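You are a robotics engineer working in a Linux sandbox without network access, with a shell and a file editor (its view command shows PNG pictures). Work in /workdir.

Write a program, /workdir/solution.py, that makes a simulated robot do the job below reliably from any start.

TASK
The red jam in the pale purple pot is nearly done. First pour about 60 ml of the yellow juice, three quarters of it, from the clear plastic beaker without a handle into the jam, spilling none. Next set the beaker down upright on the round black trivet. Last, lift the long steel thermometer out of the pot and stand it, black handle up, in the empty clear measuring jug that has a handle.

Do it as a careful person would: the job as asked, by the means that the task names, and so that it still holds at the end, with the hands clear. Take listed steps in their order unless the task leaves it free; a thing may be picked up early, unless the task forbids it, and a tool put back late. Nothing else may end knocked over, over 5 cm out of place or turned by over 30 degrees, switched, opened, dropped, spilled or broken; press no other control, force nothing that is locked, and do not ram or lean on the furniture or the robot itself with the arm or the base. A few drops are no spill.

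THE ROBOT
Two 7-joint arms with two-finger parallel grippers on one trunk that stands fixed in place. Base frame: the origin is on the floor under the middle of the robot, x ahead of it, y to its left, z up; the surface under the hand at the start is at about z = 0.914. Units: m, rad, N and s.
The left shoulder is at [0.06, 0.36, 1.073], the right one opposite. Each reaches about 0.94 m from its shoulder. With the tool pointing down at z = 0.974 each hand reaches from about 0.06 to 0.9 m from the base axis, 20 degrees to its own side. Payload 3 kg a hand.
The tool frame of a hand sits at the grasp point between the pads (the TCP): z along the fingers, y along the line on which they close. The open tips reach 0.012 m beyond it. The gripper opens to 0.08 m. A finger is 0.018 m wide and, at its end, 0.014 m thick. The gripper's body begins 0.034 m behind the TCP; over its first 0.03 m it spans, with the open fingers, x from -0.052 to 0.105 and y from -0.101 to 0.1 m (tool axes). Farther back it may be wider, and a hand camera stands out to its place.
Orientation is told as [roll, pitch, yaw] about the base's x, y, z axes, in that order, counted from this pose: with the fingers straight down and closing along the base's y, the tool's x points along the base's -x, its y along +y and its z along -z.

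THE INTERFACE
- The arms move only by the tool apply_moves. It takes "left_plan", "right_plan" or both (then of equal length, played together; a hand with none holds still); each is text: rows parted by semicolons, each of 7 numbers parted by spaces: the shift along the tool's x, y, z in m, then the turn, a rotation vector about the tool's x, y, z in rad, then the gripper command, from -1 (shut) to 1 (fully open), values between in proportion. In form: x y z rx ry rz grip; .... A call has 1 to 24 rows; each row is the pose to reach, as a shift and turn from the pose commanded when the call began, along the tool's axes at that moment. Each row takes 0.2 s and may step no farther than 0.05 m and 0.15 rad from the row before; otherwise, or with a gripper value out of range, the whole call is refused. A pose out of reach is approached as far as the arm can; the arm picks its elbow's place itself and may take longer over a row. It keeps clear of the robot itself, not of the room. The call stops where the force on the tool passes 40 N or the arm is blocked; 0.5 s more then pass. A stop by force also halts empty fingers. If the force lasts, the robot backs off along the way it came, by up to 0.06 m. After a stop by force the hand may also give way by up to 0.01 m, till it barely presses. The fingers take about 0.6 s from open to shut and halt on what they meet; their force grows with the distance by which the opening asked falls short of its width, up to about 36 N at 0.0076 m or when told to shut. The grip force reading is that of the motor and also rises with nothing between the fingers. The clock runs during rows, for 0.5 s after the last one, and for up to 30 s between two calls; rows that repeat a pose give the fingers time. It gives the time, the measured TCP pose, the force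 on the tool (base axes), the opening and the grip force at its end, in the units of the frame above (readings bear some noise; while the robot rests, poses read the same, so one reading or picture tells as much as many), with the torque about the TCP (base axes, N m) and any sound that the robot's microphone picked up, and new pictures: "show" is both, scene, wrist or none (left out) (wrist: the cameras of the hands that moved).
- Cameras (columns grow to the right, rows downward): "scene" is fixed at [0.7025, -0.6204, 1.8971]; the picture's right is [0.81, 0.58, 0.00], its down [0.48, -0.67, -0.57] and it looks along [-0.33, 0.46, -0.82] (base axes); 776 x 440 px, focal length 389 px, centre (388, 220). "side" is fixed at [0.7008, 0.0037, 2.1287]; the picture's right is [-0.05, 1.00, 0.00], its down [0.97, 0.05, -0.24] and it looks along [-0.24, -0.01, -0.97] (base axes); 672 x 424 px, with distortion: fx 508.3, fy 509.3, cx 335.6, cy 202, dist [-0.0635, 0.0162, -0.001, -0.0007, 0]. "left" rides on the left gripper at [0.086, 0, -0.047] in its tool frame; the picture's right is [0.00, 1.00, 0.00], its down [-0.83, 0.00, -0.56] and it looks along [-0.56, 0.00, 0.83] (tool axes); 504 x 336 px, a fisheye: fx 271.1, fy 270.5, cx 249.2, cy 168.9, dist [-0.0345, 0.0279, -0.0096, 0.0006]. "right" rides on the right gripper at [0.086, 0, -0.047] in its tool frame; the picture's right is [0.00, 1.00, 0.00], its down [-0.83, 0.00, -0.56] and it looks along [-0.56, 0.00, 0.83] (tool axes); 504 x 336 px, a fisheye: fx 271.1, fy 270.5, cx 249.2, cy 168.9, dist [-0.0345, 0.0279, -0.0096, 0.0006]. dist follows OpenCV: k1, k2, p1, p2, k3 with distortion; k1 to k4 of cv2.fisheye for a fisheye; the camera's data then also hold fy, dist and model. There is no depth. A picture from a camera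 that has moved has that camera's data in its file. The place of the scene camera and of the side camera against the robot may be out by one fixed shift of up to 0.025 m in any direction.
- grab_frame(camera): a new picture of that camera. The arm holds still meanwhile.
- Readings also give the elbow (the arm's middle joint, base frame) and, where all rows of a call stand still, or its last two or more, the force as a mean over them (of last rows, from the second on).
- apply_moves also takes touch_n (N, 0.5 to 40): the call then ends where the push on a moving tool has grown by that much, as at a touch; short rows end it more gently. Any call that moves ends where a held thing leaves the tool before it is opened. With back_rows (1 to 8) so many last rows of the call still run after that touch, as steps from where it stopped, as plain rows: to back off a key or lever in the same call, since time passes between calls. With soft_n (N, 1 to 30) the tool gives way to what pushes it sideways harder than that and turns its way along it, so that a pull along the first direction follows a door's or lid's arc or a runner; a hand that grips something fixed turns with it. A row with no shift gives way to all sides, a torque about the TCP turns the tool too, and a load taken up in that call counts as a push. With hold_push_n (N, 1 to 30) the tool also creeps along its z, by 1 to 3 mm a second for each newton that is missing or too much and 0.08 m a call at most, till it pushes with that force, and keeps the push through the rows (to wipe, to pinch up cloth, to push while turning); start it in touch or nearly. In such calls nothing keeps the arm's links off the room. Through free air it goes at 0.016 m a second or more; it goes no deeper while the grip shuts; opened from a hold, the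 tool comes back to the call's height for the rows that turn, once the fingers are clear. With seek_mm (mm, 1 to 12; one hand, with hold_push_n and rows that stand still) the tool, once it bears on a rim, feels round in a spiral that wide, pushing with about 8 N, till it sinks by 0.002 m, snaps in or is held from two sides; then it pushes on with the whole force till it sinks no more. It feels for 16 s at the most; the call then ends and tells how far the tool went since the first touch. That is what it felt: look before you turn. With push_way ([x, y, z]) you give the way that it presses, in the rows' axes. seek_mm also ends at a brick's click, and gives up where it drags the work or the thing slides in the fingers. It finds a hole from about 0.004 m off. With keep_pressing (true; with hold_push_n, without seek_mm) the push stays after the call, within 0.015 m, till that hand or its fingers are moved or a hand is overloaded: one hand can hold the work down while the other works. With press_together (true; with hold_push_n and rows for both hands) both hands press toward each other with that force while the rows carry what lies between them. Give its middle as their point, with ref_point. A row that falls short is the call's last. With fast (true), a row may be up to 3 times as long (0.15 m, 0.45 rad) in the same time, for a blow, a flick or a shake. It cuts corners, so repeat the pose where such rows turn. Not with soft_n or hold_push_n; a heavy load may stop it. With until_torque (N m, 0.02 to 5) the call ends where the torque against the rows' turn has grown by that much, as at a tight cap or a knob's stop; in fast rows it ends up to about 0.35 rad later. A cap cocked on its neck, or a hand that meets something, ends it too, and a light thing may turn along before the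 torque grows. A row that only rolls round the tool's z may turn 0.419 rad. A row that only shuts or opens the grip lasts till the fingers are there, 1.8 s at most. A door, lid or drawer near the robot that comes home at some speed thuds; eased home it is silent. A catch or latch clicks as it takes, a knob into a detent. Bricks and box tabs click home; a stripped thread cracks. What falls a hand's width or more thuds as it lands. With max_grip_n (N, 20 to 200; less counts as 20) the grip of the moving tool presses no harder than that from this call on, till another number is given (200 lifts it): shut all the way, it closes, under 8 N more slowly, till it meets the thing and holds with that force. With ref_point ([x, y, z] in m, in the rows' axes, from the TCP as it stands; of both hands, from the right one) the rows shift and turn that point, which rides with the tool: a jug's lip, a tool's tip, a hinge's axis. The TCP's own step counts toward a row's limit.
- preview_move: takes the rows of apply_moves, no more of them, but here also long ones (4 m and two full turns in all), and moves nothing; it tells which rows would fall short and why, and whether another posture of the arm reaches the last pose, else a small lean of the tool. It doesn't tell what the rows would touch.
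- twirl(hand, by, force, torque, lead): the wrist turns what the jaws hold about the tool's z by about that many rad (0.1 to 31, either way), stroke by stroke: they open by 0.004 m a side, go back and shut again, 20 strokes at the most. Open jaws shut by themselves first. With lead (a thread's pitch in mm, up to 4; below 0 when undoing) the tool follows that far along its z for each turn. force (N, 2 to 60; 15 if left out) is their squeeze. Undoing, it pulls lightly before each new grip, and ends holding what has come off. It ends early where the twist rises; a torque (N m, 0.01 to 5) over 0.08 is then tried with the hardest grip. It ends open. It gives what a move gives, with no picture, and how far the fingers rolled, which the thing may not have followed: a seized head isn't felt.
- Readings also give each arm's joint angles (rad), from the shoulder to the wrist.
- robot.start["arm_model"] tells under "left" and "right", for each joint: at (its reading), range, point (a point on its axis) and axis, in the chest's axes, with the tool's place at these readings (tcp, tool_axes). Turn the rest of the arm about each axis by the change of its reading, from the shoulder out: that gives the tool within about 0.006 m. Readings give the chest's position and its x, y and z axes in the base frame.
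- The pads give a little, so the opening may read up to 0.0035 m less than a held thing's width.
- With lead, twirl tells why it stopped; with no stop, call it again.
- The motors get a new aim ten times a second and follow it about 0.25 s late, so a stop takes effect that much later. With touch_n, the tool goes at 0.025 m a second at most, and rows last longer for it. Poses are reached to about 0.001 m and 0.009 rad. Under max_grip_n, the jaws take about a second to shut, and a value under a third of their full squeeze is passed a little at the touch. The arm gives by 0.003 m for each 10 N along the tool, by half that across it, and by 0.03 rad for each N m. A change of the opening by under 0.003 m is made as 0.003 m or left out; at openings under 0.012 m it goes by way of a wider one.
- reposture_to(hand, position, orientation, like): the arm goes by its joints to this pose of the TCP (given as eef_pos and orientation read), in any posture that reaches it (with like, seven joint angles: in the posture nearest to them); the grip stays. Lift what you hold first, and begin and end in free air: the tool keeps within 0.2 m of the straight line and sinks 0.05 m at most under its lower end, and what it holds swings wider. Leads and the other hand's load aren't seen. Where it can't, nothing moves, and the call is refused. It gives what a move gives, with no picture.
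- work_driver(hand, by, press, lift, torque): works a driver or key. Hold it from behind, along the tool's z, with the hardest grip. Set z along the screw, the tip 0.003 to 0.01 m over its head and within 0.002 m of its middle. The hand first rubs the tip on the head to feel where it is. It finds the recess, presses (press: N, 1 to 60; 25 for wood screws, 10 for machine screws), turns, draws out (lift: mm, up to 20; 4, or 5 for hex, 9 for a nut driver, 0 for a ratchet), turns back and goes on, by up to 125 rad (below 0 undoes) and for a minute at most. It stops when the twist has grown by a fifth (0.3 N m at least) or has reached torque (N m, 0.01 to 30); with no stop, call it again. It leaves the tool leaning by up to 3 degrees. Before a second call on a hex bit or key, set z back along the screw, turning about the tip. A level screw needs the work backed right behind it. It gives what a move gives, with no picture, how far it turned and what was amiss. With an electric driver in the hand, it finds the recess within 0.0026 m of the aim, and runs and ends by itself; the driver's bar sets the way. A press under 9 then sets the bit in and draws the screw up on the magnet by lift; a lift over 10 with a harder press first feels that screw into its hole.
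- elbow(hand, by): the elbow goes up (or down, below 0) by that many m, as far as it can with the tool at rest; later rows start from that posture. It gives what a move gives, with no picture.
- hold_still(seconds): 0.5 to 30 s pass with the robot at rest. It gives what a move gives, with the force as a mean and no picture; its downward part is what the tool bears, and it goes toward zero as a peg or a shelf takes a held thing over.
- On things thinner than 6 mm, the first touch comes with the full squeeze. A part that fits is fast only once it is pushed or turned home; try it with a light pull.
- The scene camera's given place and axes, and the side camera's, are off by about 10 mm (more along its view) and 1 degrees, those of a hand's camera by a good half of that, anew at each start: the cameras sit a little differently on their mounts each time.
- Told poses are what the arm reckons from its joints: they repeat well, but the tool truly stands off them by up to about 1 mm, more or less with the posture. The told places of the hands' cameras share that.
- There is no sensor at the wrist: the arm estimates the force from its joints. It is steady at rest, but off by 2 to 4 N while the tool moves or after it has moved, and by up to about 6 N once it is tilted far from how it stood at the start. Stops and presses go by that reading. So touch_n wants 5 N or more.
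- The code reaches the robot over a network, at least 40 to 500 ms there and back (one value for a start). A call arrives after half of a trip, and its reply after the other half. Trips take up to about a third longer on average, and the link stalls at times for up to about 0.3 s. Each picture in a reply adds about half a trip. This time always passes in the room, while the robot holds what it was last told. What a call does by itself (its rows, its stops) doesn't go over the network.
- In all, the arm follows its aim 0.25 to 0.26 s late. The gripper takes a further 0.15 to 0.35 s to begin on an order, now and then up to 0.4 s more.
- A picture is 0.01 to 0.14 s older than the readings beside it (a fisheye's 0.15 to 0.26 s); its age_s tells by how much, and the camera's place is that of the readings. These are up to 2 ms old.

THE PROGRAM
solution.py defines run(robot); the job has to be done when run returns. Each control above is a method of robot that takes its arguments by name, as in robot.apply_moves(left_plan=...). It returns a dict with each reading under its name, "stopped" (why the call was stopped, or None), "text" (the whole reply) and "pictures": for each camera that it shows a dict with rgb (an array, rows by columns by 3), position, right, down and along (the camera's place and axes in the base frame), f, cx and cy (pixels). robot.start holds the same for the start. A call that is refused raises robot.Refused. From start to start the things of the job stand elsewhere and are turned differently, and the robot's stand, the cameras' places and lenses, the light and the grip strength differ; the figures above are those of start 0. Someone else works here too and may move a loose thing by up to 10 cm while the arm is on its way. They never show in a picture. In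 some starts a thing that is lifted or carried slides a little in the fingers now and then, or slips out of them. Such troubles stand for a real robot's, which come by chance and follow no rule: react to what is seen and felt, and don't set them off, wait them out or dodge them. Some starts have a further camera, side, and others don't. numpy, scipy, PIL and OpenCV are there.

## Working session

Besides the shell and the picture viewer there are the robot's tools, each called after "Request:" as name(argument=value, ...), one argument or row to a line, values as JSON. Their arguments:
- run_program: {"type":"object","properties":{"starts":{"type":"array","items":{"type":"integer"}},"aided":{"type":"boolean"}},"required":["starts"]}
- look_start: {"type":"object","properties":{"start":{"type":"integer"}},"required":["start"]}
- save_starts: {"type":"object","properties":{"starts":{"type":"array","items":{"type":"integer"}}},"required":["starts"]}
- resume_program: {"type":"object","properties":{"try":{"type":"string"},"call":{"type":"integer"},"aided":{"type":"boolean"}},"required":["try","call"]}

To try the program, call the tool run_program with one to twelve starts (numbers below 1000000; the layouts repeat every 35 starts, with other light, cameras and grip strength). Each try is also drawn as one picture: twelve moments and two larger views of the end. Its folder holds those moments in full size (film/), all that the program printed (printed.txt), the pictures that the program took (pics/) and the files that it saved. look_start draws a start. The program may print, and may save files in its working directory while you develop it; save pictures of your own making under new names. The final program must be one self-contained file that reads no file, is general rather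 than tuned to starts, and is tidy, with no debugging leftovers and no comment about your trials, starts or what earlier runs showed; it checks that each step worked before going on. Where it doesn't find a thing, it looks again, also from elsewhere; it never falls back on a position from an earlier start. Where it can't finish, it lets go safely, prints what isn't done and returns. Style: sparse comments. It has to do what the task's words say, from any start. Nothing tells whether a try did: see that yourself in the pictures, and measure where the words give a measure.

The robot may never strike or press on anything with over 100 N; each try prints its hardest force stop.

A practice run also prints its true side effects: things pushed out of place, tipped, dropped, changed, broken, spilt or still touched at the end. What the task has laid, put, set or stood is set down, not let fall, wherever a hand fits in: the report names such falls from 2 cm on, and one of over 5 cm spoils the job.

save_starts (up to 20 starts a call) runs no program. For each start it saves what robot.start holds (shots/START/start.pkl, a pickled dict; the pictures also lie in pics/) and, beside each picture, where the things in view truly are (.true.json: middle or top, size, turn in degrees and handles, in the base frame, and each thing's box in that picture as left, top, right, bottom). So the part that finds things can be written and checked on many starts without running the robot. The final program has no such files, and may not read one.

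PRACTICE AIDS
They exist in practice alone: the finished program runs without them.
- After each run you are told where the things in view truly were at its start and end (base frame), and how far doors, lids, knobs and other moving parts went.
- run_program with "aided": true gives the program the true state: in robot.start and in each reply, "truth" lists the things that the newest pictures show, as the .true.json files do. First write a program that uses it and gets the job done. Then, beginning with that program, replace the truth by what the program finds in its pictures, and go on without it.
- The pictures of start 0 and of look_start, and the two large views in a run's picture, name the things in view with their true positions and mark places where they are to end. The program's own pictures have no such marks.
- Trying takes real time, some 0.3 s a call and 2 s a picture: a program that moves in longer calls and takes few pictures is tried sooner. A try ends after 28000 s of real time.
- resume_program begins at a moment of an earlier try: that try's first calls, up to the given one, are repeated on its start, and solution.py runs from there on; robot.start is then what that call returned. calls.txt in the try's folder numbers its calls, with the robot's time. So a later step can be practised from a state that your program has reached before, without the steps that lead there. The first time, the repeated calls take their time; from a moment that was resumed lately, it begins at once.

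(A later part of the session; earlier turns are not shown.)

Request:
run_program(
  starts=[0,4],
  aided=true,
)

```text
start 0: the program ran to its end; ended at 2 s after 2 calls; force stops 0; side effects: none; picture: runs/008_start0/film.png
truly, at the start (base frame, m): measuring beaker middle [0.409, 0.172, 0.965], turned -84.0 degrees; jam pot middle [0.549, -0.129, 0.975], turned 3.0 degrees; trivet top [0.448, 0.469, 0.932], turned -57.0 degrees; jam thermometer middle [0.586, 0.004, 1.08], turned -16.0 degrees; measuring jug top [0.501, -0.487, 0.918], turned -166.0 degrees; dotted spatula middle [0.448, -0.166, 1.015], turned 111.0 degrees; thermometer clip middle [0.59, 0.004, 1.024], turned to -7.7 degrees (shut -19.0, open 25.0)
truly, at the end (base frame, m): measuring beaker middle [0.409, 0.172, 0.965], turned -84.0 degrees; jam pot middle [0.549, -0.129, 0.975], turned 3.0 degrees; trivet top [0.448, 0.469, 0.932], turned -57.0 degrees; jam thermometer middle [0.586, 0.004, 1.08], turned -16.0 degrees; measuring jug top [0.501, -0.487, 0.918], turned -166.0 degrees; dotted spatula middle [0.448, -0.166, 1.015], turned 111.0 degrees; thermometer clip middle [0.59, 0.004, 1.024], turned to -7.7 degrees (shut -19.0, open 25.0)
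truly, parts that move: thermometer clip turns from -19 (shut) to 25 (open) degrees: -7.7 at the start, -7.7 to -7.7 on the way, -7.7 at the end
TROUBLE the right arm has no free way

start 4: the program ran to its end; ended at 2 s after 2 calls; force stops 0; side effects: none; picture: runs/008_start4/film.png
truly, at the start (base frame, m): measuring beaker middle [0.642, 0.231, 0.965], turned -118.0 degrees; jam pot middle [0.482, -0.045, 0.975], turned -81.0 degrees; trivet top [0.462, 0.432, 0.932], turned -94.0 degrees; jam thermometer middle [0.619, -0.067, 1.08], turned -100.0 degrees; measuring jug top [0.433, -0.449, 0.918], turned -20.0 degrees; dotted spatula middle [0.434, 0.051, 1.015], turned 27.0 degrees
truly, at the end (base frame, m): measuring beaker middle [0.642, 0.231, 0.965], turned -118.0 degrees; jam pot middle [0.482, -0.045, 0.975], turned -81.0 degrees; trivet top [0.462, 0.432, 0.932], turned -94.0 degrees; jam thermometer middle [0.619, -0.067, 1.08], turned -100.0 degrees; measuring jug top [0.433, -0.449, 0.918], turned -20.0 degrees; dotted spatula middle [0.434, 0.051, 1.015], turned 27.0 degrees
TROUBLE the right arm has no free way
```

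```bash
cd /workdir && cat parts/a_base.py parts/consts.py parts/b_view.py
```

```text
import cv2
import numpy as np
from scipy.optimize import brentq, least_squares
from scipy.spatial.transform import Rotation

TOP = 0.914
UP = np.array([0.0, 0.0, 1.0])
DOWN = np.diag([-1.0, 1.0, -1.0])
DEG = np.pi / 180
CAMERA_AT = np.array([0.086, 0.0, -0.047])
CAMERA_AXES = np.array([[0.0, -0.82703, -0.56216], [1.0, 0.0, 0.0], [0.0, -0.56216, 0.82703]])


class Trouble(Exception):
    """A step did not work."""


def unit(v):
    v = np.asarray(v, float)
    return v / np.linalg.norm(v, axis=-1, keepdims=True)


def turn(v):
    v = np.array(v, float)
    return Rotation.from_rotvec(v.reshape(-1, 3)).as_matrix().reshape(v.shape + (3,))


def rotvec(R):
    return Rotation.from_matrix(R).as_rotvec()


def heading(a):
    return np.stack([np.cos(a), np.sin(a), 0 * np.asarray(a, float)], -1)


def bearing(v):
    return np.arctan2(v[..., 1], v[..., 0])


def wrap(a):
    return (a + np.pi) % (2 * np.pi) - np.pi


def at_height(p, z):
    return np.array([p[0], p[1], z])


def apart(a, b):
    return np.hypot(a[0] - b[0], a[1] - b[1])


def ring(middle, radius, n=90):
    return np.asarray(middle) + radius * heading(np.arange(n) * 2 * np.pi / n)


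def facing(yaw):
    return turn(UP * yaw) @ DOWN


def view_pose(target, distance, yaw, dip):
    """The hand's pose that has its camera look at the target."""
    along = heading(yaw * DEG) * np.cos(dip * DEG) - UP * np.sin(dip * DEG)
    right = heading((yaw + 90) * DEG)
    R = np.stack([right, np.cross(along, right), along], 1) @ CAMERA_AXES.T
    return target - distance * along - R @ CAMERA_AT, R

POUR_ML = 60.0
CUPBOARD_BACK, CUPBOARD_UP, SIDE_LIMIT = 0.41, 0.465, 0.79
POT_RADIUS, POT_RIM, POT_REACH, JAM_LEVEL = 0.137, TOP + 0.122, 0.186, TOP + 0.055
BEAKER_HEIGHT, BEAKER_FLOOR, BEAKER_BORE, BEAKER_FLARE, BEAKER_WALL = 0.102, 0.003, 0.0315, 0.105, 0.002
TRIVET_RADIUS, TRIVET_TOP = 0.09, TOP + 0.018
JUG_FOOT, JUG_MOUTH, JUG_HEIGHT, JUG_FLOOR = 0.048, 0.06, 0.145, 0.004
PINCH_HEIGHT = 0.083


class View:
    """A picture with its camera; `fix` is the shift and turn of the camera on its mount."""

    def __init__(self, pic, fix=None):
        self.pic, self.rgb = pic, np.asarray(pic["rgb"])
        self.h, self.w = self.rgb.shape[:2]
        self.f = np.array([pic["f"], pic.get("fy", pic["f"])], float)
        self.c = np.array([pic["cx"], pic["cy"]], float)
        self.k = np.array(pic.get("dist", [0, 0, 0, 0, 0]), float)
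        self.fisheye = pic.get("model") == "fisheye"
        self.told_at = np.array(pic["position"], float)
        self.told_axes = Rotation.from_matrix(np.stack([pic["right"], pic["down"], pic["along"]], 1)).as_matrix()
        self.mount(np.zeros(6) if fix is None else fix)

    def mount(self, fix):
        self.at = self.told_at + self.told_axes @ fix[:3]
        self.axes = self.told_axes @ turn(fix[3:6])
        return self

    def bend(self, t):
        k, s = self.k, t * t
        if self.fisheye:
            return t * (1 + s * (k[0] + s * (k[1] + s * (k[2] + s * k[3]))))
        s = np.minimum(s, 1.5)
        return t * (1 + s * (k[0] + s * k[1]))

    def project(self, points):
        q = (np.asarray(points, float) - self.at) @ self.axes
        r = np.hypot(q[..., 0], q[..., 1]) + 1e-12
        t = np.minimum(np.arctan2(r, q[..., 2]), 1.4)
        return q[..., :2] * (self.bend(t if self.fisheye else np.tan(t)) / r)[..., None] * self.f + self.c

    def rays(self, uv):
        m = (np.asarray(uv, float) - self.c) / self.f
        r = np.linalg.norm(m, axis=-1) + 1e-12
        t = r.copy()
        for _ in range(6):
            t = t + r - self.bend(t)
        t = t if self.fisheye else np.arctan(t)
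        return np.concatenate([m * (np.sin(t) / r)[..., None], np.cos(t)[..., None]], -1) @ self.axes.T

    def on_level(self, uv, z):
        d = self.rays(uv)
        return self.at + d * ((z - self.at[2]) / np.minimum(d[..., 2], -1e-3))[..., None]

    def inside(self, uv, margin=2):
        u, v = uv[..., 0], uv[..., 1]
        return (u > margin) & (v > margin) & (u < self.w - 1 - margin) & (v < self.h - 1 - margin)

    def sample(self, image, points):
        uv = self.project(points).astype(np.float32)
        flat = uv.reshape(-1, 2)
        grid = np.resize(flat, (-(-len(flat) // 1000), 1000, 2))
        out = cv2.remap(image, grid, None, cv2.INTER_LINEAR, borderMode=cv2.BORDER_REPLICATE)
        out = out.reshape((-1,) + image.shape[2:])[:len(flat)]
        return out.reshape(uv.shape[:-1] + image.shape[2:]), self.inside(uv)


def level_grid(middle, half, step, z):
    xs = middle[0] + np.arange(-half[0], half[0] + step / 2, step)
    ys = middle[1] + np.arange(-half[1], half[1] + step / 2, step)
    X, Y = np.meshgrid(xs, ys, indexing="ij")
    return np.stack([X, Y, np.full_like(X, z)], -1)


def softened(errors):
    return np.sign(errors) * np.sqrt(np.log1p(errors * errors))


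def counter_matches(a, b, step=0.002, reach=14, half=11):
    """Pixel pairs of the same specks of the counter in two views."""
    grid = level_grid((a.at + b.at) / 2 + [0.08, 0, 0], (0.36, 0.42), step, TOP)
    flat = []
    for v in (a, b):
        grey, ok = v.sample(cv2.cvtColor(v.rgb, cv2.COLOR_RGB2GRAY).astype(np.float32), grid)
        ok &= (v.at[2] - TOP) / np.linalg.norm(grid - v.at, axis=-1) > 0.55
        grey = np.log(grey + 8)
        flat.append((cv2.GaussianBlur(grey, (0, 0), 0.9) - cv2.GaussianBlur(grey, (0, 0), 4), ok))
    (A, oka), (B, okb) = flat
    m = half + reach
    pa, pb = [], []
    for i in range(m, A.shape[0] - m, 16):
        for j in range(m, A.shape[1] - m, 16):
            box = np.s_[i - half:i + half + 1, j - half:j + half + 1]
            if not (oka[box].all() and okb[box].all()):
                continue
            score = cv2.matchTemplate(B[i - m:i + m + 1, j - m:j + m + 1], A[box], cv2.TM_CCOEFF_NORMED)
            r, c = np.unravel_index(score.argmax(), score.shape)
            if score[r, c] < 0.72 or min(r, c) < 1 or max(r, c) >= 2 * reach:
                continue
            rest = score.copy()
            rest[max(r - 2, 0):r + 3, max(c - 2, 0):c + 3] = 0
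            if rest.max() > 0.8 * score[r, c]:
                continue
            shift = [k - reach + 0.5 * (s[0] - s[2]) / (s[0] - 2 * s[1] + s[2] - 1e-9)
                     for k, s in ((r, score[r - 1:r + 2, c]), (c, score[r, c - 1:c + 2]))]
            pa.append(grid[i, j])
            pb.append(grid[i, j] + step * np.r_[shift, 0])
    if len(pa) < 6:
        return None
    return a.project(pa), b.project(pb)


def find_mount(views, fix=np.zeros(6)):
    """The camera's shift and turn on its mount that make the counter's specks agree in all views."""
    prior = np.array([0.005] * 3 + [0.01] * 3)
    for reach in (14, 5):
        for v in views:
            v.mount(fix)
        pairs = [(a, b, counter_matches(a, b, reach=reach)) for i, a in enumerate(views) for b in views[i + 1:i + 4]]
        pairs = [p for p in pairs if p[2] is not None]

        def misfit(x):
            for v in views:
                v.mount(x * prior)
            gaps = [(a.on_level(ua, TOP) - b.on_level(ub, TOP))[:, :2].ravel() for a, b, (ua, ub) in pairs]
            return np.r_[softened(np.concatenate(gaps + [[]]) / (0.00014 * reach)) * 0.5, x]

        fix = least_squares(misfit, fix / prior).x * prior
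    for v in views:
        v.mount(fix)
    return fix
```

```bash
cd /workdir && cat parts/d_motion.py
```

```text
class Chain:
    """Kinematics of one arm, for many postures at once."""

    def __init__(self, model, chest):
        self.q0 = np.array(model["at"])
        self.low, self.high = np.array(model["range"]).T
        self.point = P = np.array(model["point"]) + chest
        self.axis = A = unit(model["axis"])
        self.tcp = np.array(model["tcp"]) + chest
        self.tool = Rotation.from_matrix(np.array(model["tool_axes"]).T).as_matrix()
        self.cross = [np.cross(np.eye(3), a) for a in A]
        back = np.sign((P[3] - P[4]) @ A[4]) * A[4]
        balls = [(2, P[2], 0.08), (2, (P[1] + P[2]) / 2, 0.075), (3, P[3], 0.09)]
        balls += [(4, P[4] + back * s, 0.065) for s in (0.08, 0.16, 0.24, 0.32)]
        balls += [(4, P[4] + back * s + A[5] * k, 0.055) for s in (0, 0.08, 0.16) for k in (-0.07, 0.07)]
        balls += [(5, P[5], 0.065), (5, (P[5] + self.tcp - 0.21 * self.tool[:, 2]) / 2, 0.065)]
        self.links, self.radii = [b[:2] for b in balls], np.array([b[2] for b in balls])

    def forward(self, q):
        R, t = np.tile(np.eye(3), (len(q), 1, 1)), np.zeros((len(q), 3))
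        frames, points, axes = [], [], []
        for i, K in enumerate(self.cross):
            points.append(R @ self.point[i] + t)
            axes.append(R @ self.axis[i])
            a = (q[:, i] - self.q0[i])[:, None, None]
            R = R @ (np.eye(3) + np.sin(a) * K + (1 - np.cos(a)) * (K @ K))
            t = points[-1] - R @ self.point[i]
            frames.append((R, t))
        p, axes = R @ self.tcp + t, np.stack(axes, 2)
        J = np.concatenate([np.cross(axes, p[:, :, None] - np.stack(points, 2), axis=1), 0.25 * axes], 1)
        return p, R @ self.tool, J, frames

    def body(self, frames):
        return np.stack([frames[i][0] @ c + frames[i][1] for i, c in self.links], 1)

    def track(self, q, p, R, rounds=3):
        """Moves the postures q on to nearby poses; gives the postures, the misses and the links' balls."""
        for k in range(rounds + 1):
            at, axes, J, frames = self.forward(q)
            miss = np.concatenate([p - at, 0.25 * rotvec(R @ axes.transpose(0, 2, 1))], 1)
            if k == rounds:
                return q, np.linalg.norm(miss, axis=1), self.body(frames)
            inverse = J.transpose(0, 2, 1) @ np.linalg.inv(J @ J.transpose(0, 2, 1) + 2e-4 * np.eye(6))
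            away = 0.15 * (np.maximum(self.low + 0.3 - q, 0) - np.maximum(q - self.high + 0.3, 0))
            step = away + (inverse @ (miss - (J @ away[..., None])[..., 0])[..., None])[..., 0]
            q = np.clip(q + np.clip(step, -0.3, 0.3), self.low, self.high)

    def slack(self, q):
        return np.minimum(np.minimum(q - self.low, self.high - q).min(-1), q[..., 3] - 0.55)


class Room:
    """What the arms keep clear of: drums (middle of the top, radius), rods (two ends, radius), counter and cupboard."""

    def __init__(self):
        self.edge = 0.24
        self.drums, self.rods = {}, {}

    def gap(self, points, radii, skip=()):
        x, y, z = np.moveaxis(points, -1, 0)
        gaps = np.maximum(z - TOP, self.edge - 0.04 - x)
        gaps = np.minimum(gaps, np.maximum(self.edge + CUPBOARD_BACK - x, TOP + CUPBOARD_UP - z))
        gaps = np.minimum(gaps, SIDE_LIMIT - np.abs(y))
        for name, (top, radius) in self.drums.items():
            if name not in skip:
                out, over = np.hypot(x - top[0], y - top[1]) - radius, z - top[2]
                gaps = np.minimum(gaps, np.hypot(np.maximum(out, 0), np.maximum(over, 0)) + np.minimum(np.maximum(out, over), 0))
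        for name, (a, b, radius) in self.rods.items():
            if name not in skip:
                s = np.clip((points - a) @ (b - a) / ((b - a) @ (b - a) + 1e-9), 0, 1)
                gaps = np.minimum(gaps, np.linalg.norm(points - a - s[..., None] * (b - a), axis=-1) - radius)
        return (gaps - radii).min(-1)


def yaw_and_lean(R):
    """Splits an orientation into a turn about the vertical and a lean in the turned frame."""
    x, y, z, w = Rotation.from_matrix(R @ DOWN).as_quat()
    yaw = 2 * np.arctan2(z, w)
    return yaw, rotvec(turn(-UP * yaw) @ R @ DOWN)


def between(a, b, s):
    """Poses on the straight way from a to b."""
    s = np.asarray(s)[:, None]
    return a[0] + (b[0] - a[0]) * s, turn(rotvec(b[1] @ a[1].T) * s) @ a[1]


class Arm:
    def __init__(self, robot, side, room):
        self.robot, self.side, self.room = robot, side, room
        self.sign = 1 if side == "left" else -1
        self.chain = Chain(robot.start["arm_model"][side], np.array(robot.start["chest position"]))
        self.fix, self.grip, self.load, self.other = np.zeros(6), 1.0, [], None
        self.read(robot.start)
        self.p, self.R = self.at, self.axes

    def read(self, reply):
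        self.reply = reply
        self.at = np.array(reply[self.side + "_eef_pos"], float)
        self.axes = Rotation.from_euler("xyz", reply[self.side + "_orientation"]).as_matrix() @ DOWN
        self.width = reply[self.side + "_grip_width"]
        self.joints = np.array(reply[self.side + "_joint angles"], float)

    def hand(self):
        """Balls (x, y, z, radius) that cover the hand and its load, in the tool frame."""
        balls = [(0, y, -0.064, 0.033) for y in (-0.075, -0.045, -0.015, 0.015, 0.045, 0.075)]
        balls += [(-0.028, 0, -0.062, 0.03), (0.087, 0, -0.053, 0.026), (0.06, 0, -0.09, 0.025)]
        balls += [(0, 0, -0.125, 0.062), (0, 0, -0.17, 0.056), (0, 0, -0.225, 0.058)]
        for s in (-1, 1):
            balls += [(0, s * (self.width / 2 + 0.007), 0.002, 0.012), (0, s * (self.width / 2 + 0.015), -0.02, 0.014)]
        return np.array(balls + self.load)

    def note_other(self):
        other = self.other
        elbow, wrist = other.chain.body(other.chain.forward(other.joints[None])[3])[0][[2, -2]]
        palm, camera = (other.at + other.axes @ c for c in ([0, 0, -0.06], CAMERA_AT))
        self.room.rods.update(forearm=(elbow, wrist, 0.12), wrist=(wrist, palm, 0.11), camera=(palm, camera, 0.04))

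    def hand_gap(self, p, R, skip=()):
        balls = self.hand()
        return self.room.gap(p[..., None, :] + np.einsum("...ij,kj->...ki", R, balls[:, :3]), balls[:, 3], skip)

    def ways(self, goal, n):
        """Candidate ways from here to the goal pose, n poses each."""
        a, b = self.p, goal[0]
        shoulder = self.chain.point[0]
        (yaw0, lean0), (yaw1, lean1) = yaw_and_lean(self.R), yaw_and_lean(goal[1])
        swing = bearing(b - shoulder) - bearing(a - shoulder)
        spins = wrap(yaw1 - yaw0) + np.array([0, -2 * np.pi, 2 * np.pi])
        middle = (self.chain.low[6] + self.chain.high[6]) / 2
        off = np.abs(self.joints[6] + self.sign * (spins - swing) - middle)
        spins = spins[off < max(3.4, off.min() + 0.01)]
        across = heading(bearing(b - a) + np.pi / 2)
        corners = [(a + (b - a) / 3, a + (b - a) * 2 / 3)]
        for z in sorted({max(a[2], b[2], h) for h in (0, 1.2, 1.28, 1.36, 1.42)}):
            c, d = at_height(a, z), at_height(b, z)
            corners += [(c, d)] + [(c, (c + d) / 2 + across * s) for s in (-0.2, -0.1, 0.1, 0.2) if z < 1.3]
            corners += [(c - [0.12, 0, 0], d - [0.12, 0, 0]), ((c + d) / 2, d)]
        corners += [((a + b) / 2 + across * s, b - goal[1][:, 2] * 0.1) for s in (-0.15, 0, 0.15)]
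        s = np.arange(1, n + 1) / n
        for spin in spins:
            for begin, end in ((0, 1), (0.25, 0.75), (0, 0.5), (0.5, 1)):
                t = np.clip((s - begin) / (end - begin), 0, 1)[:, None]
                R = turn(UP * (yaw0 + spin * t)) @ turn(lean0 + (lean1 - lean0) * t) @ DOWN
                for c, d in corners:
                    points = np.array([a, c, d, b])
                    run = np.r_[0, np.cumsum(np.linalg.norm(np.diff(points, axis=0), axis=1) + 0.01)]
                    p = np.stack([np.interp(s * run[-1], run, points[:, k]) for k in range(3)], 1)
                    yield p, R, run[-1] + 0.08 * abs(spin) + 0.03 * (end - begin < 1)

    def choose(self, options, costs=None, near=(), least=0.008, keep=24):
        """The best of the options, each a list of poses: a free way to the first, then straight on through the rest.
        Things named in `near` may be touched after the first pose. Gives its number and the way to its first pose."""
        self.note_other()
        costs = np.zeros(len(options)) if costs is None else np.array(costs, float)

        def crowding(gap):
            return np.where(gap < least, 100 - 100 * gap, 0) + 250 * np.maximum(0.045 - gap, 0) ** 2

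        tails = []
        for poses in options:
            legs = [between(a, b, [0.25, 0.5, 0.75, 1]) for a, b in zip(poses[:1] + poses, poses)]
            tails.append([np.concatenate(part)[3:] for part in zip(*legs)])
        tail_p, tail_R = (np.array(part) for part in zip(*tails))
        costs = costs + crowding(self.hand_gap(tail_p, tail_R, near).min(1))
        n, picks = 24, []
        ease = np.maximum(least + 0.03 - self.hand_gap(self.p, self.R), 0) * np.maximum(1 - np.arange(n) / 5, 0)
        for i in np.argsort(costs)[:keep]:
            p, R, cost = (np.array(part) for part in zip(*self.ways(options[i][0], n)))
            cost = cost + costs[i] + crowding((self.hand_gap(p, R) + ease).min(1))
            picks += [(i, np.r_[p[k], tail_p[i]], np.r_[R[k], tail_R[i]], cost[k]) for k in np.argsort(cost)[:max(12, 300 // len(options))]]
        index, p, R, cost = (np.array(part) for part in zip(*picks))
        q, slack, miss, gap = np.tile(self.joints, (len(p), 1)), 9.0, 0.0, 9.0
        for k in range(p.shape[1]):
            q, off, body = self.chain.track(q, p[:, k], R[:, k])
            settle = max(1 - k / 6, 0)
            slack, miss = np.minimum(slack, self.chain.slack(q) + 0.3 * settle), np.maximum(miss, off)
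            gap = np.minimum(gap, self.room.gap(body, self.chain.radii) + 0.05 * settle)
        cost = cost + crowding(gap - 0.005) + 100 * (miss > 0.008) + 5 * np.maximum(0.4 - slack, 0) ** 2 + 2 * (slack < 0.06)
        for k in np.argsort(cost)[:25]:
            if cost[k] < 50 and self.reaches(p[k], R[k]):
                return index[k], list(zip(p[k, :n], R[k, :n]))
        raise Trouble("the %s arm has no free way" % self.side)

    def rows(self, poses):
        rows = [np.r_[self.R.T @ (p - self.p), rotvec(self.R.T @ R), self.grip] for p, R in poses]
        return {self.side + "_plan": "; ".join(" ".join("%.5f" % v for v in row) for row in rows)}

    def reaches(self, p, R):
        some = np.unique(np.linspace(1, len(p) - 1, 24).round().astype(int))
        try:
            return "fall short" not in self.robot.preview_move(**self.rows(zip(p[some], R[some])))["text"]
        except self.robot.Refused:
            return False

    def follow(self, poses, step=0.04, spin=0.13, **options):
        """Goes through the poses, easing in and out; tells whether the hand got to the end."""
        poses = [(self.p, self.R)] + list(poses)
        effort = [max(np.linalg.norm(b[0] - a[0]) / step, np.linalg.norm(rotvec(b[1] @ a[1].T)) / spin) + 1e-6
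                  for a, b in zip(poses, poses[1:])]
        run = np.r_[0, np.cumsum(effort)]
        rows, share = [], 0.0
        while share < run[-1] - 1e-9:
            share = min(run[-1], share + min(1.0, 0.4 + 0.5 * share, 0.4 + 0.4 * (run[-1] - share)))
            k = min(np.searchsorted(run, share) - 1, len(effort) - 1)
            p, R = between(poses[k], poses[k + 1], [(share - run[k]) / effort[k]])
            rows.append((p[0], R[0]))
        for part in np.array_split(np.arange(len(rows)), -(-len(rows) // 23)):
            self.read(self.robot.apply_moves(**self.rows([rows[i] for i in part]), **options))
            self.p, self.R = rows[part[-1]]
            if self.reply["stopped"] or "out of reach" in self.reply["text"] or np.linalg.norm(self.at - self.p) > 0.015:
                self.p, self.R = self.at, self.axes
                return False
        return True

    def go(self, p, R=None, **options):
        return self.follow([(p, self.R if R is None else R)], **options)

    def travel(self, options, costs=None, step=0.04, **limits):
        """Goes to the first pose of the best option and gives that option's number."""
        for _ in range(3):
            held = self.width
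            i, way = self.choose(options, costs, **limits)
            if self.follow(way, step):
                return i
            if self.load and self.width < held / 2:
                break
        raise Trouble("the %s arm was stopped on its way" % self.side)

    def jaws(self, width):
        self.grip = float(np.clip(width / 0.04 - 1, -1, 1))
        self.read(self.robot.apply_moves(**self.rows([(self.p, self.R)])))

    def rest(self, seconds):
        self.read(self.robot.hold_still(seconds=seconds))

    def look(self):
        self.rest(0.5)
        return View(self.robot.grab_frame(camera=self.side)["pictures"][self.side], self.fix)
```

```bash
cd /workdir && cat parts/job_aided.py parts/fit0.py dev.py mont.py
```

```text
import json
LOG = []


def beaker_radius(height):
    return BEAKER_BORE + BEAKER_FLARE * (height - BEAKER_FLOOR)


def pinch_pose(foot, way, sign):
    out, slant = heading(way), np.arctan(BEAKER_FLARE)
    z = -(UP * np.cos(slant) + out * np.sin(slant))
    y = sign * (out * np.cos(slant) - UP * np.sin(slant))
    return foot + out * (beaker_radius(PINCH_HEIGHT) + BEAKER_WALL / 2) + UP * PINCH_HEIGHT, np.stack([np.cross(y, z), y, z], 1)


class Job:
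    def __init__(self, robot):
        self.robot, self.room = robot, Room()
        self.L, self.R = Arm(robot, "left", self.room), Arm(robot, "right", self.room)
        self.L.other, self.R.other = self.R, self.L
        self.T = {}
        self.note(robot.start)
        grab, moves = robot.grab_frame, robot.apply_moves

    def note(self, r):
        for t in r.get("truth", []):
            old = self.T.setdefault(t["name"], {})
            for k in ("centre", "top"):
                if k in t and k in old and t["name"] in ("trivet", "measuring jug", "jam pot") + (() if self.L.load else ("measuring beaker",)) and np.linalg.norm(np.subtract(t[k], old[k])) > 0.01:
                    print("MOVED", t["name"], old[k], t[k], "t", self.t(), self.L.at, self.R.at)
            old.update(t)

    def t(self):
        return max(self.L.reply["t"], self.R.reply["t"])

    def look(self, arm, tag):
        arm.rest(0.5)
        r = self.robot.grab_frame(camera=arm.side)
        self.note(r)
        LOG.append(dict(tag=tag, side=arm.side, t=self.t(), p=arm.at.tolist(), R=arm.axes.tolist(), q=arm.joints.tolist(), width=arm.width, truth=json.loads(json.dumps(self.T))))
        json.dump(LOG, open("log.json", "w"))
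        return r

    def update(self):
        T, room = self.T, self.room
        self.pot = at_height(T["jam pot"]["centre"], POT_RIM)
        room.drums["pot"] = (self.pot, POT_REACH)
        th = T["jam thermometer"]
        yaw, t = th["yaw"] * DEG, th["tilt"] * DEG
        wx, out = heading(yaw), heading(yaw + np.pi / 2)
        up = UP * np.cos(t) + out * np.sin(t)
        self.th = (np.array(th["centre"]) + 0.004 * wx, np.stack([wx, np.cross(up, wx), up], 1))
        room.rods["thermometer"] = (self.th[0] - 0.06 * up, self.th[0] + 0.145 * up, 0.036)
        sp = heading(yaw + np.pi / 2 + 126 * DEG)
        room.rods["spatula"] = (self.pot + sp * 0.135, at_height(self.pot + sp * 0.19, 1.11), 0.02)
        self.beaker = at_height(T["measuring beaker"]["centre"], TOP)
        self.jug = at_height(T["measuring jug"]["top"], TOP)
        room.drums["jug"] = (self.jug + UP * JUG_HEIGHT, 0.11)
        self.trivet = at_height(T["trivet"]["top"], TRIVET_TOP)

    def survey(self):
        for arm in (self.L, self.R):
            arm.go(np.array([min(arm.p[0], 0.45), arm.p[1], 1.34]))
        self.room.drums["all"] = (np.array([0.5, 0, 1.25]), 2.0)
        for arm in (self.R, self.L):
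            s = arm.sign
            for x, y, z, yaw, dip in ((0.45, 0.14, 1.33, 0, 72), (0.42, 0.2, 1.33, 60, 62), (0.44, 0.45, 1.31, 0, 74), (0.42, 0.42, 1.31, -80, 62)):
                R = view_pose(np.zeros(3), 0, s * yaw, dip)[1]
                arm.travel([[(np.array([x, s * y, z]), R)]])
                self.look(arm, "survey")
            arm.travel([[(np.array([0.36, s * 0.52, 1.33]), DOWN)]])
        del self.room.drums["all"]
        self.update()
        for name in ("open canning jar", "jar lid"):
            if name in self.T:
                self.room.edge = self.T[name]["centre"][0] - 0.455

    def pick_beaker(self):
        arm, room = self.L, self.room
        for _ in range(3):
            self.update()
            b = self.beaker
            room.drums["beaker"] = (b + UP * BEAKER_HEIGHT, 0.045)
            arm.travel([[view_pose(b + UP * 0.03, d, yaw, 86)] for yaw in range(-150, 91, 30) for d in (0.25,)])
            self.look(arm, "beaker top")
            self.update()
            if apart(b, self.beaker) > 0.01:
                continue
            arm.jaws(0.044)
            ways = np.arange(0, 360, 15) * DEG
            options = []
            for way in ways:
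                p, R = pinch_pose(b, way, arm.sign)
                options.append([(p - 0.06 * R[:, 2], R), (p, R), (p + UP * 0.06, R)])
            i = arm.travel(options, 0.3 * np.maximum(np.cos(ways), 0), near=("beaker",))
            self.look(arm, "beaker pre")
            self.update()
            if apart(b, self.beaker) > 0.01:
                continue
            p, R = options[i][1]
            arm.go(p, R, step=0.015)
            self.look(arm, "beaker at")
            arm.jaws(0)
            self.foot, self.axis = R.T @ (b - p), R.T @ UP
            arm.go(p + UP * 0.06, step=0.012)
            self.look(arm, "beaker up")
            print("pinch", round(ways[i] / DEG), arm.width, self.T["measuring beaker"], self.t())
            if arm.width > 0.0015:
                del room.drums["beaker"]
                rims = [ring(b + UP * h, beaker_radius(h) - 0.004, 8) for h in (0.008, 0.094)]
                arm.load = [(*R.T @ (c - p), 0.009) for c in np.vstack(rims)] + [(*R.T @ (b + UP * h - p), 0.038) for h in (0.038, 0.064)]
                return
            arm.jaws(0.044)
            arm.go(arm.p + UP * 0.04)
        raise Trouble("no beaker")

    def pour_pose(self, lip, way, tilt):
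        u = heading(way)
        p, R = pinch_pose(np.zeros(3), way + np.pi, self.L.sign)
        Q = turn(np.cross(UP, u) * tilt)
        edge = u * beaker_radius(BEAKER_HEIGHT) + UP * BEAKER_HEIGHT
        sag = BEAKER_HEIGHT * max(np.cos(tilt + 6 * DEG) - np.cos(72 * DEG), 0)
        return lip + UP * sag + Q @ (p - edge), Q @ R

    def pour(self):
        arm = self.L
        self.update()
        plans, costs = [], []
        for way in np.arange(0, 360, 15) * DEG:
            for shift in [np.zeros(3)] + list(ring(np.zeros(3), 0.035, 6)):
                for h in (0.06, 0.085, 0.12):
                    plans.append((self.pot + UP * h + shift, way))
                    costs.append(4 * h + 4 * np.linalg.norm(shift) + 0.1 * (1 - np.cos(way - bearing(arm.chain.point[0] - self.pot))))
        options = [[self.pour_pose(*plan, t * DEG) for t in (45, 65, 85)] for plan in plans]
        i = arm.travel(options, costs, step=0.03, keep=90)
        lip, way = plans[i]
        print("pour", np.round(lip - self.pot, 3), round(way / DEG), arm.joints, self.t())
        self.look(arm, "tilt45")
        def tilt_to(a, b, spin):
            ok = arm.follow([self.pour_pose(lip, way, t * DEG) for t in np.linspace(a, b, 5)[1:]], 0.03, spin)
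            if not ok: print("tilt failed", arm.reply["text"][-300:])
        seq = [45, 54, 60, 64, 70, 74, 77, LAST, 68, 60]
        for a, b in zip(seq, seq[1:]):
            tilt_to(a, b, 0.03)
            if b >= 70: arm.rest(2.0)
            self.look(arm, "tilt%d" % b)
            print(b, self.T["measuring beaker"]["tilt"], end="; ")
        print(arm.joints, arm.width)
        tilt_to(60, 40, 0.08)
        self.lipway = way

    def place_beaker(self):
        arm = self.L
        for _ in range(3):
            self.update()
            tr = self.trivet
            options = []
            for way in np.arange(0, 360, 20) * DEG:
                p, R = pinch_pose(tr, way, arm.sign)
                options.append([(p + UP * 0.07, R), (p + UP * 0.01, R)])
            i = arm.travel(options, step=0.03)
            self.look(arm, "over trivet")
            self.update()
            if apart(tr, self.trivet) < 0.01:
                break
        p, R = options[i][1]
        arm.go(p, step=0.015)
        arm.go(p - UP * 0.02, step=0.002, touch_n=5)
        print("down", arm.at - p, self.t())
        arm.jaws(0.044)
        arm.load = []
        arm.go(arm.p - 0.07 * R[:, 2], step=0.015)
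        self.T["measuring beaker"].pop("centre")
        self.room.drums["beaker"] = (tr + UP * BEAKER_HEIGHT, 0.045)
        arm.travel([[view_pose(tr + UP * 0.03, 0.25, yaw, 86)] for yaw in range(-150, 91, 30)])
        self.look(arm, "beaker placed")
        arm.travel([[(np.array([0.36, 0.5, 1.33]), DOWN)]])

    def thermometer(self):
        arm, room = self.R, self.room
        for _ in range(3):
            self.update()
            jug = self.jug
            arm.travel([[view_pose(jug + UP * 0.07, 0.3, yaw, 86)] for yaw in range(-150, 91, 30)])
            self.look(arm, "jug top")
            self.update()
            if apart(jug, self.jug) < 0.01:
                break
        for _ in range(3):
            self.update()
            c, F = self.th
            wx, n, up = F.T
            az = bearing(n) / DEG
            for side in (-1, 1):
                views = [(a, dip) for a in (side * 25, side * 45, 180 + side * 25, 180 + side * 45) for dip in (30, 45)]
                arm.travel([[view_pose(c + up * 0.1, 0.24, az + a, dip)] for a, dip in views])
                self.look(arm, "handle")
            self.update()
            if np.linalg.norm(c - self.th[0]) > 0.005:
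                continue
            arm.jaws(0.05)
            grasps = [(g, top) for g in (10, 25, 40, 55, 70, -72, -85) for top in (1, -1) if top > 0 or 0 < g < 30]
            options = []
            for g, top in grasps:
                z = -up * np.cos(g * DEG) + wx * np.sin(g * DEG)
                x = top * np.sign(g) * (wx * np.cos(g * DEG) + up * np.sin(g * DEG))
                R = np.stack([x, np.cross(z, x), z], 1)
                p = c - np.sign(g) * 0.0145 * wx + 0.121 * up
                upright = turn(np.cross(up, UP)) @ R
                options.append([(p - 0.075 * z, R), (p, R), (p + 0.055 * up, R), (at_height(p - n * 0.09, 1.355), upright)])
            i = arm.travel(options, [0.002 * abs(g - 30) + 0.1 * (top < 0) for g, top in grasps], near=("thermometer",))
            self.look(arm, "handle pre")
            _, (p, R), lift, out = options[i]
            ok = arm.go(p, R, step=0.005, touch_n=7)
            arm.jaws(0)
            self.look(arm, "handle at")
            print("grasp", grasps[i], ok, arm.width, np.round(arm.at - p, 4), self.T["jam thermometer"], self.t())
            arm.go(*lift, step=0.008)
            arm.go(*out, step=0.025)
            self.look(arm, "handle out")
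            print("out", arm.width, self.T["jam thermometer"])
            if arm.width > 0.004:
                break
        del room.rods["thermometer"]
        local = lambda a, h: R.T @ (c + a * wx + h * up - p)
        arm.load = [(*local(a, h), 0.014) for a in (-0.016, 0.016) for h in np.linspace(-0.152, 0.06, 9)]
        held = R.T @ F
        foot = local(0, -0.1635)
        for _ in range(3):
            self.update()
            jug = self.jug
            options, leans = [], []
            for yaw in np.arange(0, 360, 15) * DEG:
                def pose(foot_at, lean):
                    Rt = turn(UP * yaw) @ turn([lean, 0, 0]) @ held.T
                    return foot_at - Rt @ foot, Rt
                way = -heading(yaw + np.pi / 2)
                options.append([pose(jug + UP * (JUG_HEIGHT + 0.03), 0), pose(jug + UP * 0.06, 0), pose(jug + UP * 0.03 + way * 0.008, 9 * DEG)])
                leans.append(way)
            i = arm.travel(options, [0.5 * abs(w[0]) for w in leans], step=0.03, near=("jug",))
            self.look(arm, "over jug")
            self.update()
            if apart(jug, self.jug) < 0.01:
                break
        print("over", leans[i], arm.width, self.T["jam thermometer"], self.t())
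        self.L.travel([[view_pose(jug + UP * 0.25, d, -90 + a, 25)] for d in (0.4, 0.48, 0.56) for a in (-20, 0, 20)], [d for d in (0, .3, .6) for a in range(3)])
        self.look(self.L, "watch")
        arm.follow(options[i][1:], step=0.02)
        p, R = options[i][2]
        arm.go(p - UP * 0.018, step=0.01)
        arm.go(p - UP * 0.04, step=0.002, touch_n=5)
        self.look(self.L, "watch down")
        print("down", arm.at - p, self.T["jam thermometer"])
        for w in (0.025, 0.04, 0.055, 0.08):
            arm.jaws(w)
        arm.load = []
        arm.go(arm.p + leans[i] * 0.035 - UP * 0.008, step=0.005)
        self.look(self.L, "watch lean")
        arm.go(arm.p - 0.08 * R[:, 2], step=0.01)
        arm.rest(3)
        self.look(self.L, "watch end")
        print("end", self.T["jam thermometer"], self.T["measuring jug"], self.t())


LAST = 79


def run(robot):
    job = Job(robot)
    try:
        job.survey()
        job.pick_beaker()
        job.pour()
        job.place_beaker()
    except Trouble as e:
        print("TROUBLE", e)
        return
    try:
        job.thermometer()
    except Trouble as e:
        print("TROUBLE", e)

def log_colour(view):
    return np.log(cv2.GaussianBlur(view.rgb.astype(np.float32), (0, 0), 0.7) + 6)


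def yellowness(view):
    r, g, b = np.moveaxis(log_colour(view), -1, 0)
    return (g - b) - 1.3 * (r - g)


def pixels(image, uv):
    uv = np.asarray(uv, np.float32)
    return cv2.remap(image, uv[..., 0].copy(), uv[..., 1].copy(), cv2.INTER_LINEAR, borderMode=cv2.BORDER_REPLICATE)


def outline(view, points, n=100):
    """Evenly spread pixels on the outline of a convex body, with their outward normals."""
    d = unit(points - view.at)
    mid = unit(d.mean(0))
    e = unit(np.cross(mid, [0.31, 0.73, 0.11]))
    frame = np.stack([e, np.cross(mid, e), mid], 1)
    q = d @ frame
    flat = (q[:, :2] / q[:, 2:]).astype(np.float32)
    hull = flat[cv2.convexHull(flat, returnPoints=False)[:, 0]].astype(float)
    hull = np.vstack([hull, hull[:1]])
    s = np.r_[0, np.cumsum(np.linalg.norm(np.diff(hull, axis=0), axis=1))]
    t = (np.arange(n)[:, None] + [0.5, 0.4, 0.6]) / n * s[-1]
    rays = np.stack([np.interp(t, s, hull[:, 0]), np.interp(t, s, hull[:, 1]), np.ones_like(t)], -1) @ frame.T
    uv = view.project(view.at + rays)
    normal = unit((uv[:, 2] - uv[:, 1])[:, ::-1] * [1, -1] + 1e-9)
    normal *= np.sign(np.sum(normal * (uv[:, 0] - view.project(view.at + mid)), 1, keepdims=True))
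    return uv[:, 0], normal


def edge_planes(view, image, points, reach, least, n=100):
    """Planes through the camera that touch the nearest falling edge of the image along a body's outline."""
    uv, normal = outline(view, points, n)
    steps = np.arange(-reach - 2, reach + 2.01, 0.5)
    profile = pixels(image, uv[:, None] + steps[:, None] * normal[:, None])
    drop = (profile[:, :-6] + profile[:, 1:-5] + profile[:, 2:-4] - profile[:, 4:-2] - profile[:, 5:-1] - profile[:, 6:]) / 3
    steps = steps[3:-3]
    k = np.clip((drop * np.exp(-0.5 * (steps / (1.2 * reach)) ** 2)).argmax(1), 1, len(steps) - 2)
    a, b, c = (drop[np.arange(n), k + i] for i in (-1, 0, 1))
    hit = uv + normal * (steps[k] + 0.25 * np.clip((a - c) / np.minimum(a - 2 * b + c, -1e-6), -1, 1))[:, None]
    seen = view.inside(uv, 3)
    ok = seen & (b > least) & (b >= a) & (b >= c)
    along = normal[:, ::-1] * [1, -1]
    planes = unit(np.cross(view.rays(hit - along), view.rays(hit + along)))
    planes *= np.sign(np.sum(planes * (view.rays(hit + normal) - view.rays(hit)), 1, keepdims=True))
    return planes[ok], hit[ok], seen.sum()


def fit_outline(shots, x0, spread, reaches=(10, 5, 3, 2), least=0.08, mean=None):
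    """Fits x so that each (view, image, body(x)) has its outline on the image's edges."""
    x, spread = np.array(x0, float), np.asarray(spread, float)
    mean = x.copy() if mean is None else mean
    for reach in reaches:
        found = [edge_planes(v, im, body(x), reach, least) for v, im, body in shots]

        def gaps(x):
            return [(planes @ unit(body(x) - v.at).T).max(1) * v.f[0] for (v, _, body), (planes, _, _) in zip(shots, found)]

        def misfit(y):
            g = np.concatenate(gaps(mean + y * spread)) / (0.25 * reach)
            return np.r_[np.sign(g) * np.sqrt(np.log1p(g * g)) * 0.7, y]

        x = mean + spread * least_squares(misfit, (x - mean) / spread, diff_step=None, max_nfev=25).x
    share = [np.sum(np.abs(g) < 1.2) / max(f[2], 30) for g, f in zip(gaps(x), found)]
    return x, share, found


BEAKER = dict(floor=0.003, r0=0.031, slope=0.105, height=0.102)


def juice_body(foot, axis, level, B=BEAKER):
    low = unit(axis * axis[2] - UP + [1e-7, 0, 0])
    low = unit(low - axis * (low @ axis))
    floor = foot + axis * B["floor"]
    wet = np.arccos(np.clip((floor[2] - level) / (B["r0"] * -low[2] + 1e-9), -1, 0.98))
    a = np.linspace(-wet, wet, 81)[:, None]
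    out = np.cos(a) * low + np.sin(a) * np.cross(axis, low)
    base, wall = floor + B["r0"] * out, axis + B["slope"] * out
    rise = np.clip((level - base[:, 2]) / np.maximum(wall[:, 2], 1e-4), 0, B["height"] - B["floor"])
    return np.vstack([base, base + wall * rise[:, None]])


def juice_ml(foot, axis, level, B=BEAKER):
    step = (B["height"] - B["floor"]) / 400
    s = (np.arange(400) + 0.5) * step
    r = B["r0"] + B["slope"] * s
    k = np.clip((foot[2] + axis[2] * (s + B["floor"]) - level) / (r * np.hypot(*axis[:2]) + 1e-9), -1, 1)
    return 1e6 * step * np.sum(r * r * (np.arccos(k) - k * np.sqrt(1 - k * k)))
import glob,json,cv2,numpy as np,os
from mont import mont
def load(f):
    d=json.load(open(f[:-4]+'.json')); d['rgb']=cv2.imread(f)[...,::-1].copy(); return d
def pics(run,cam):
    r=glob.glob(f'runs/{run}*')[0]
    return [load(f) for f in sorted(glob.glob(f'{r}/pics/*_{cam}.png'))]
def canvas(v,s=3): return cv2.resize(v.rgb[...,::-1],None,fx=s,fy=s,interpolation=cv2.INTER_CUBIC)
def dots(im,v,P,s=3,col=(0,255,0),r=1):
    for u in v.project(np.asarray(P).reshape(-1,3)):
        cv2.circle(im,(int(round((u[0]+.5)*s-.5)),int(round((u[1]+.5)*s-.5))),r,col,-1)
def crop(im,v,P,half,s=3):
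    u=(v.project(P)*s).astype(int); im=cv2.copyMakeBorder(im,half,half,half,half,0)
    u=np.clip(u,0,[v.w*s,v.h*s])
    return im[u[1]:u[1]+2*half,u[0]:u[0]+2*half]
import cv2,numpy as np,sys
def mont(files,cols,out,scale=1.0,labels=None):
    ims=[]
    for i,f in enumerate(files):
        im=cv2.imread(f) if isinstance(f,str) else f.copy()
        if scale!=1: im=cv2.resize(im,None,fx=scale,fy=scale,interpolation=cv2.INTER_AREA if scale<1 else cv2.INTER_CUBIC)
        if labels: cv2.putText(im,str(labels[i]),(4,16),0,0.55,(0,255,0),2)
        ims.append(im)
    h=max(i.shape[0] for i in ims);w=max(i.shape[1] for i in ims)
    rows=(len(ims)+cols-1)//cols
    M=np.zeros((rows*h,cols*w,3),np.uint8)
    for k,im in enumerate(ims): M[k//cols*h:k//cols*h+im.shape[0],k%cols*w:k%cols*w+im.shape[1]]=im
    cv2.imwrite(out,M)
```

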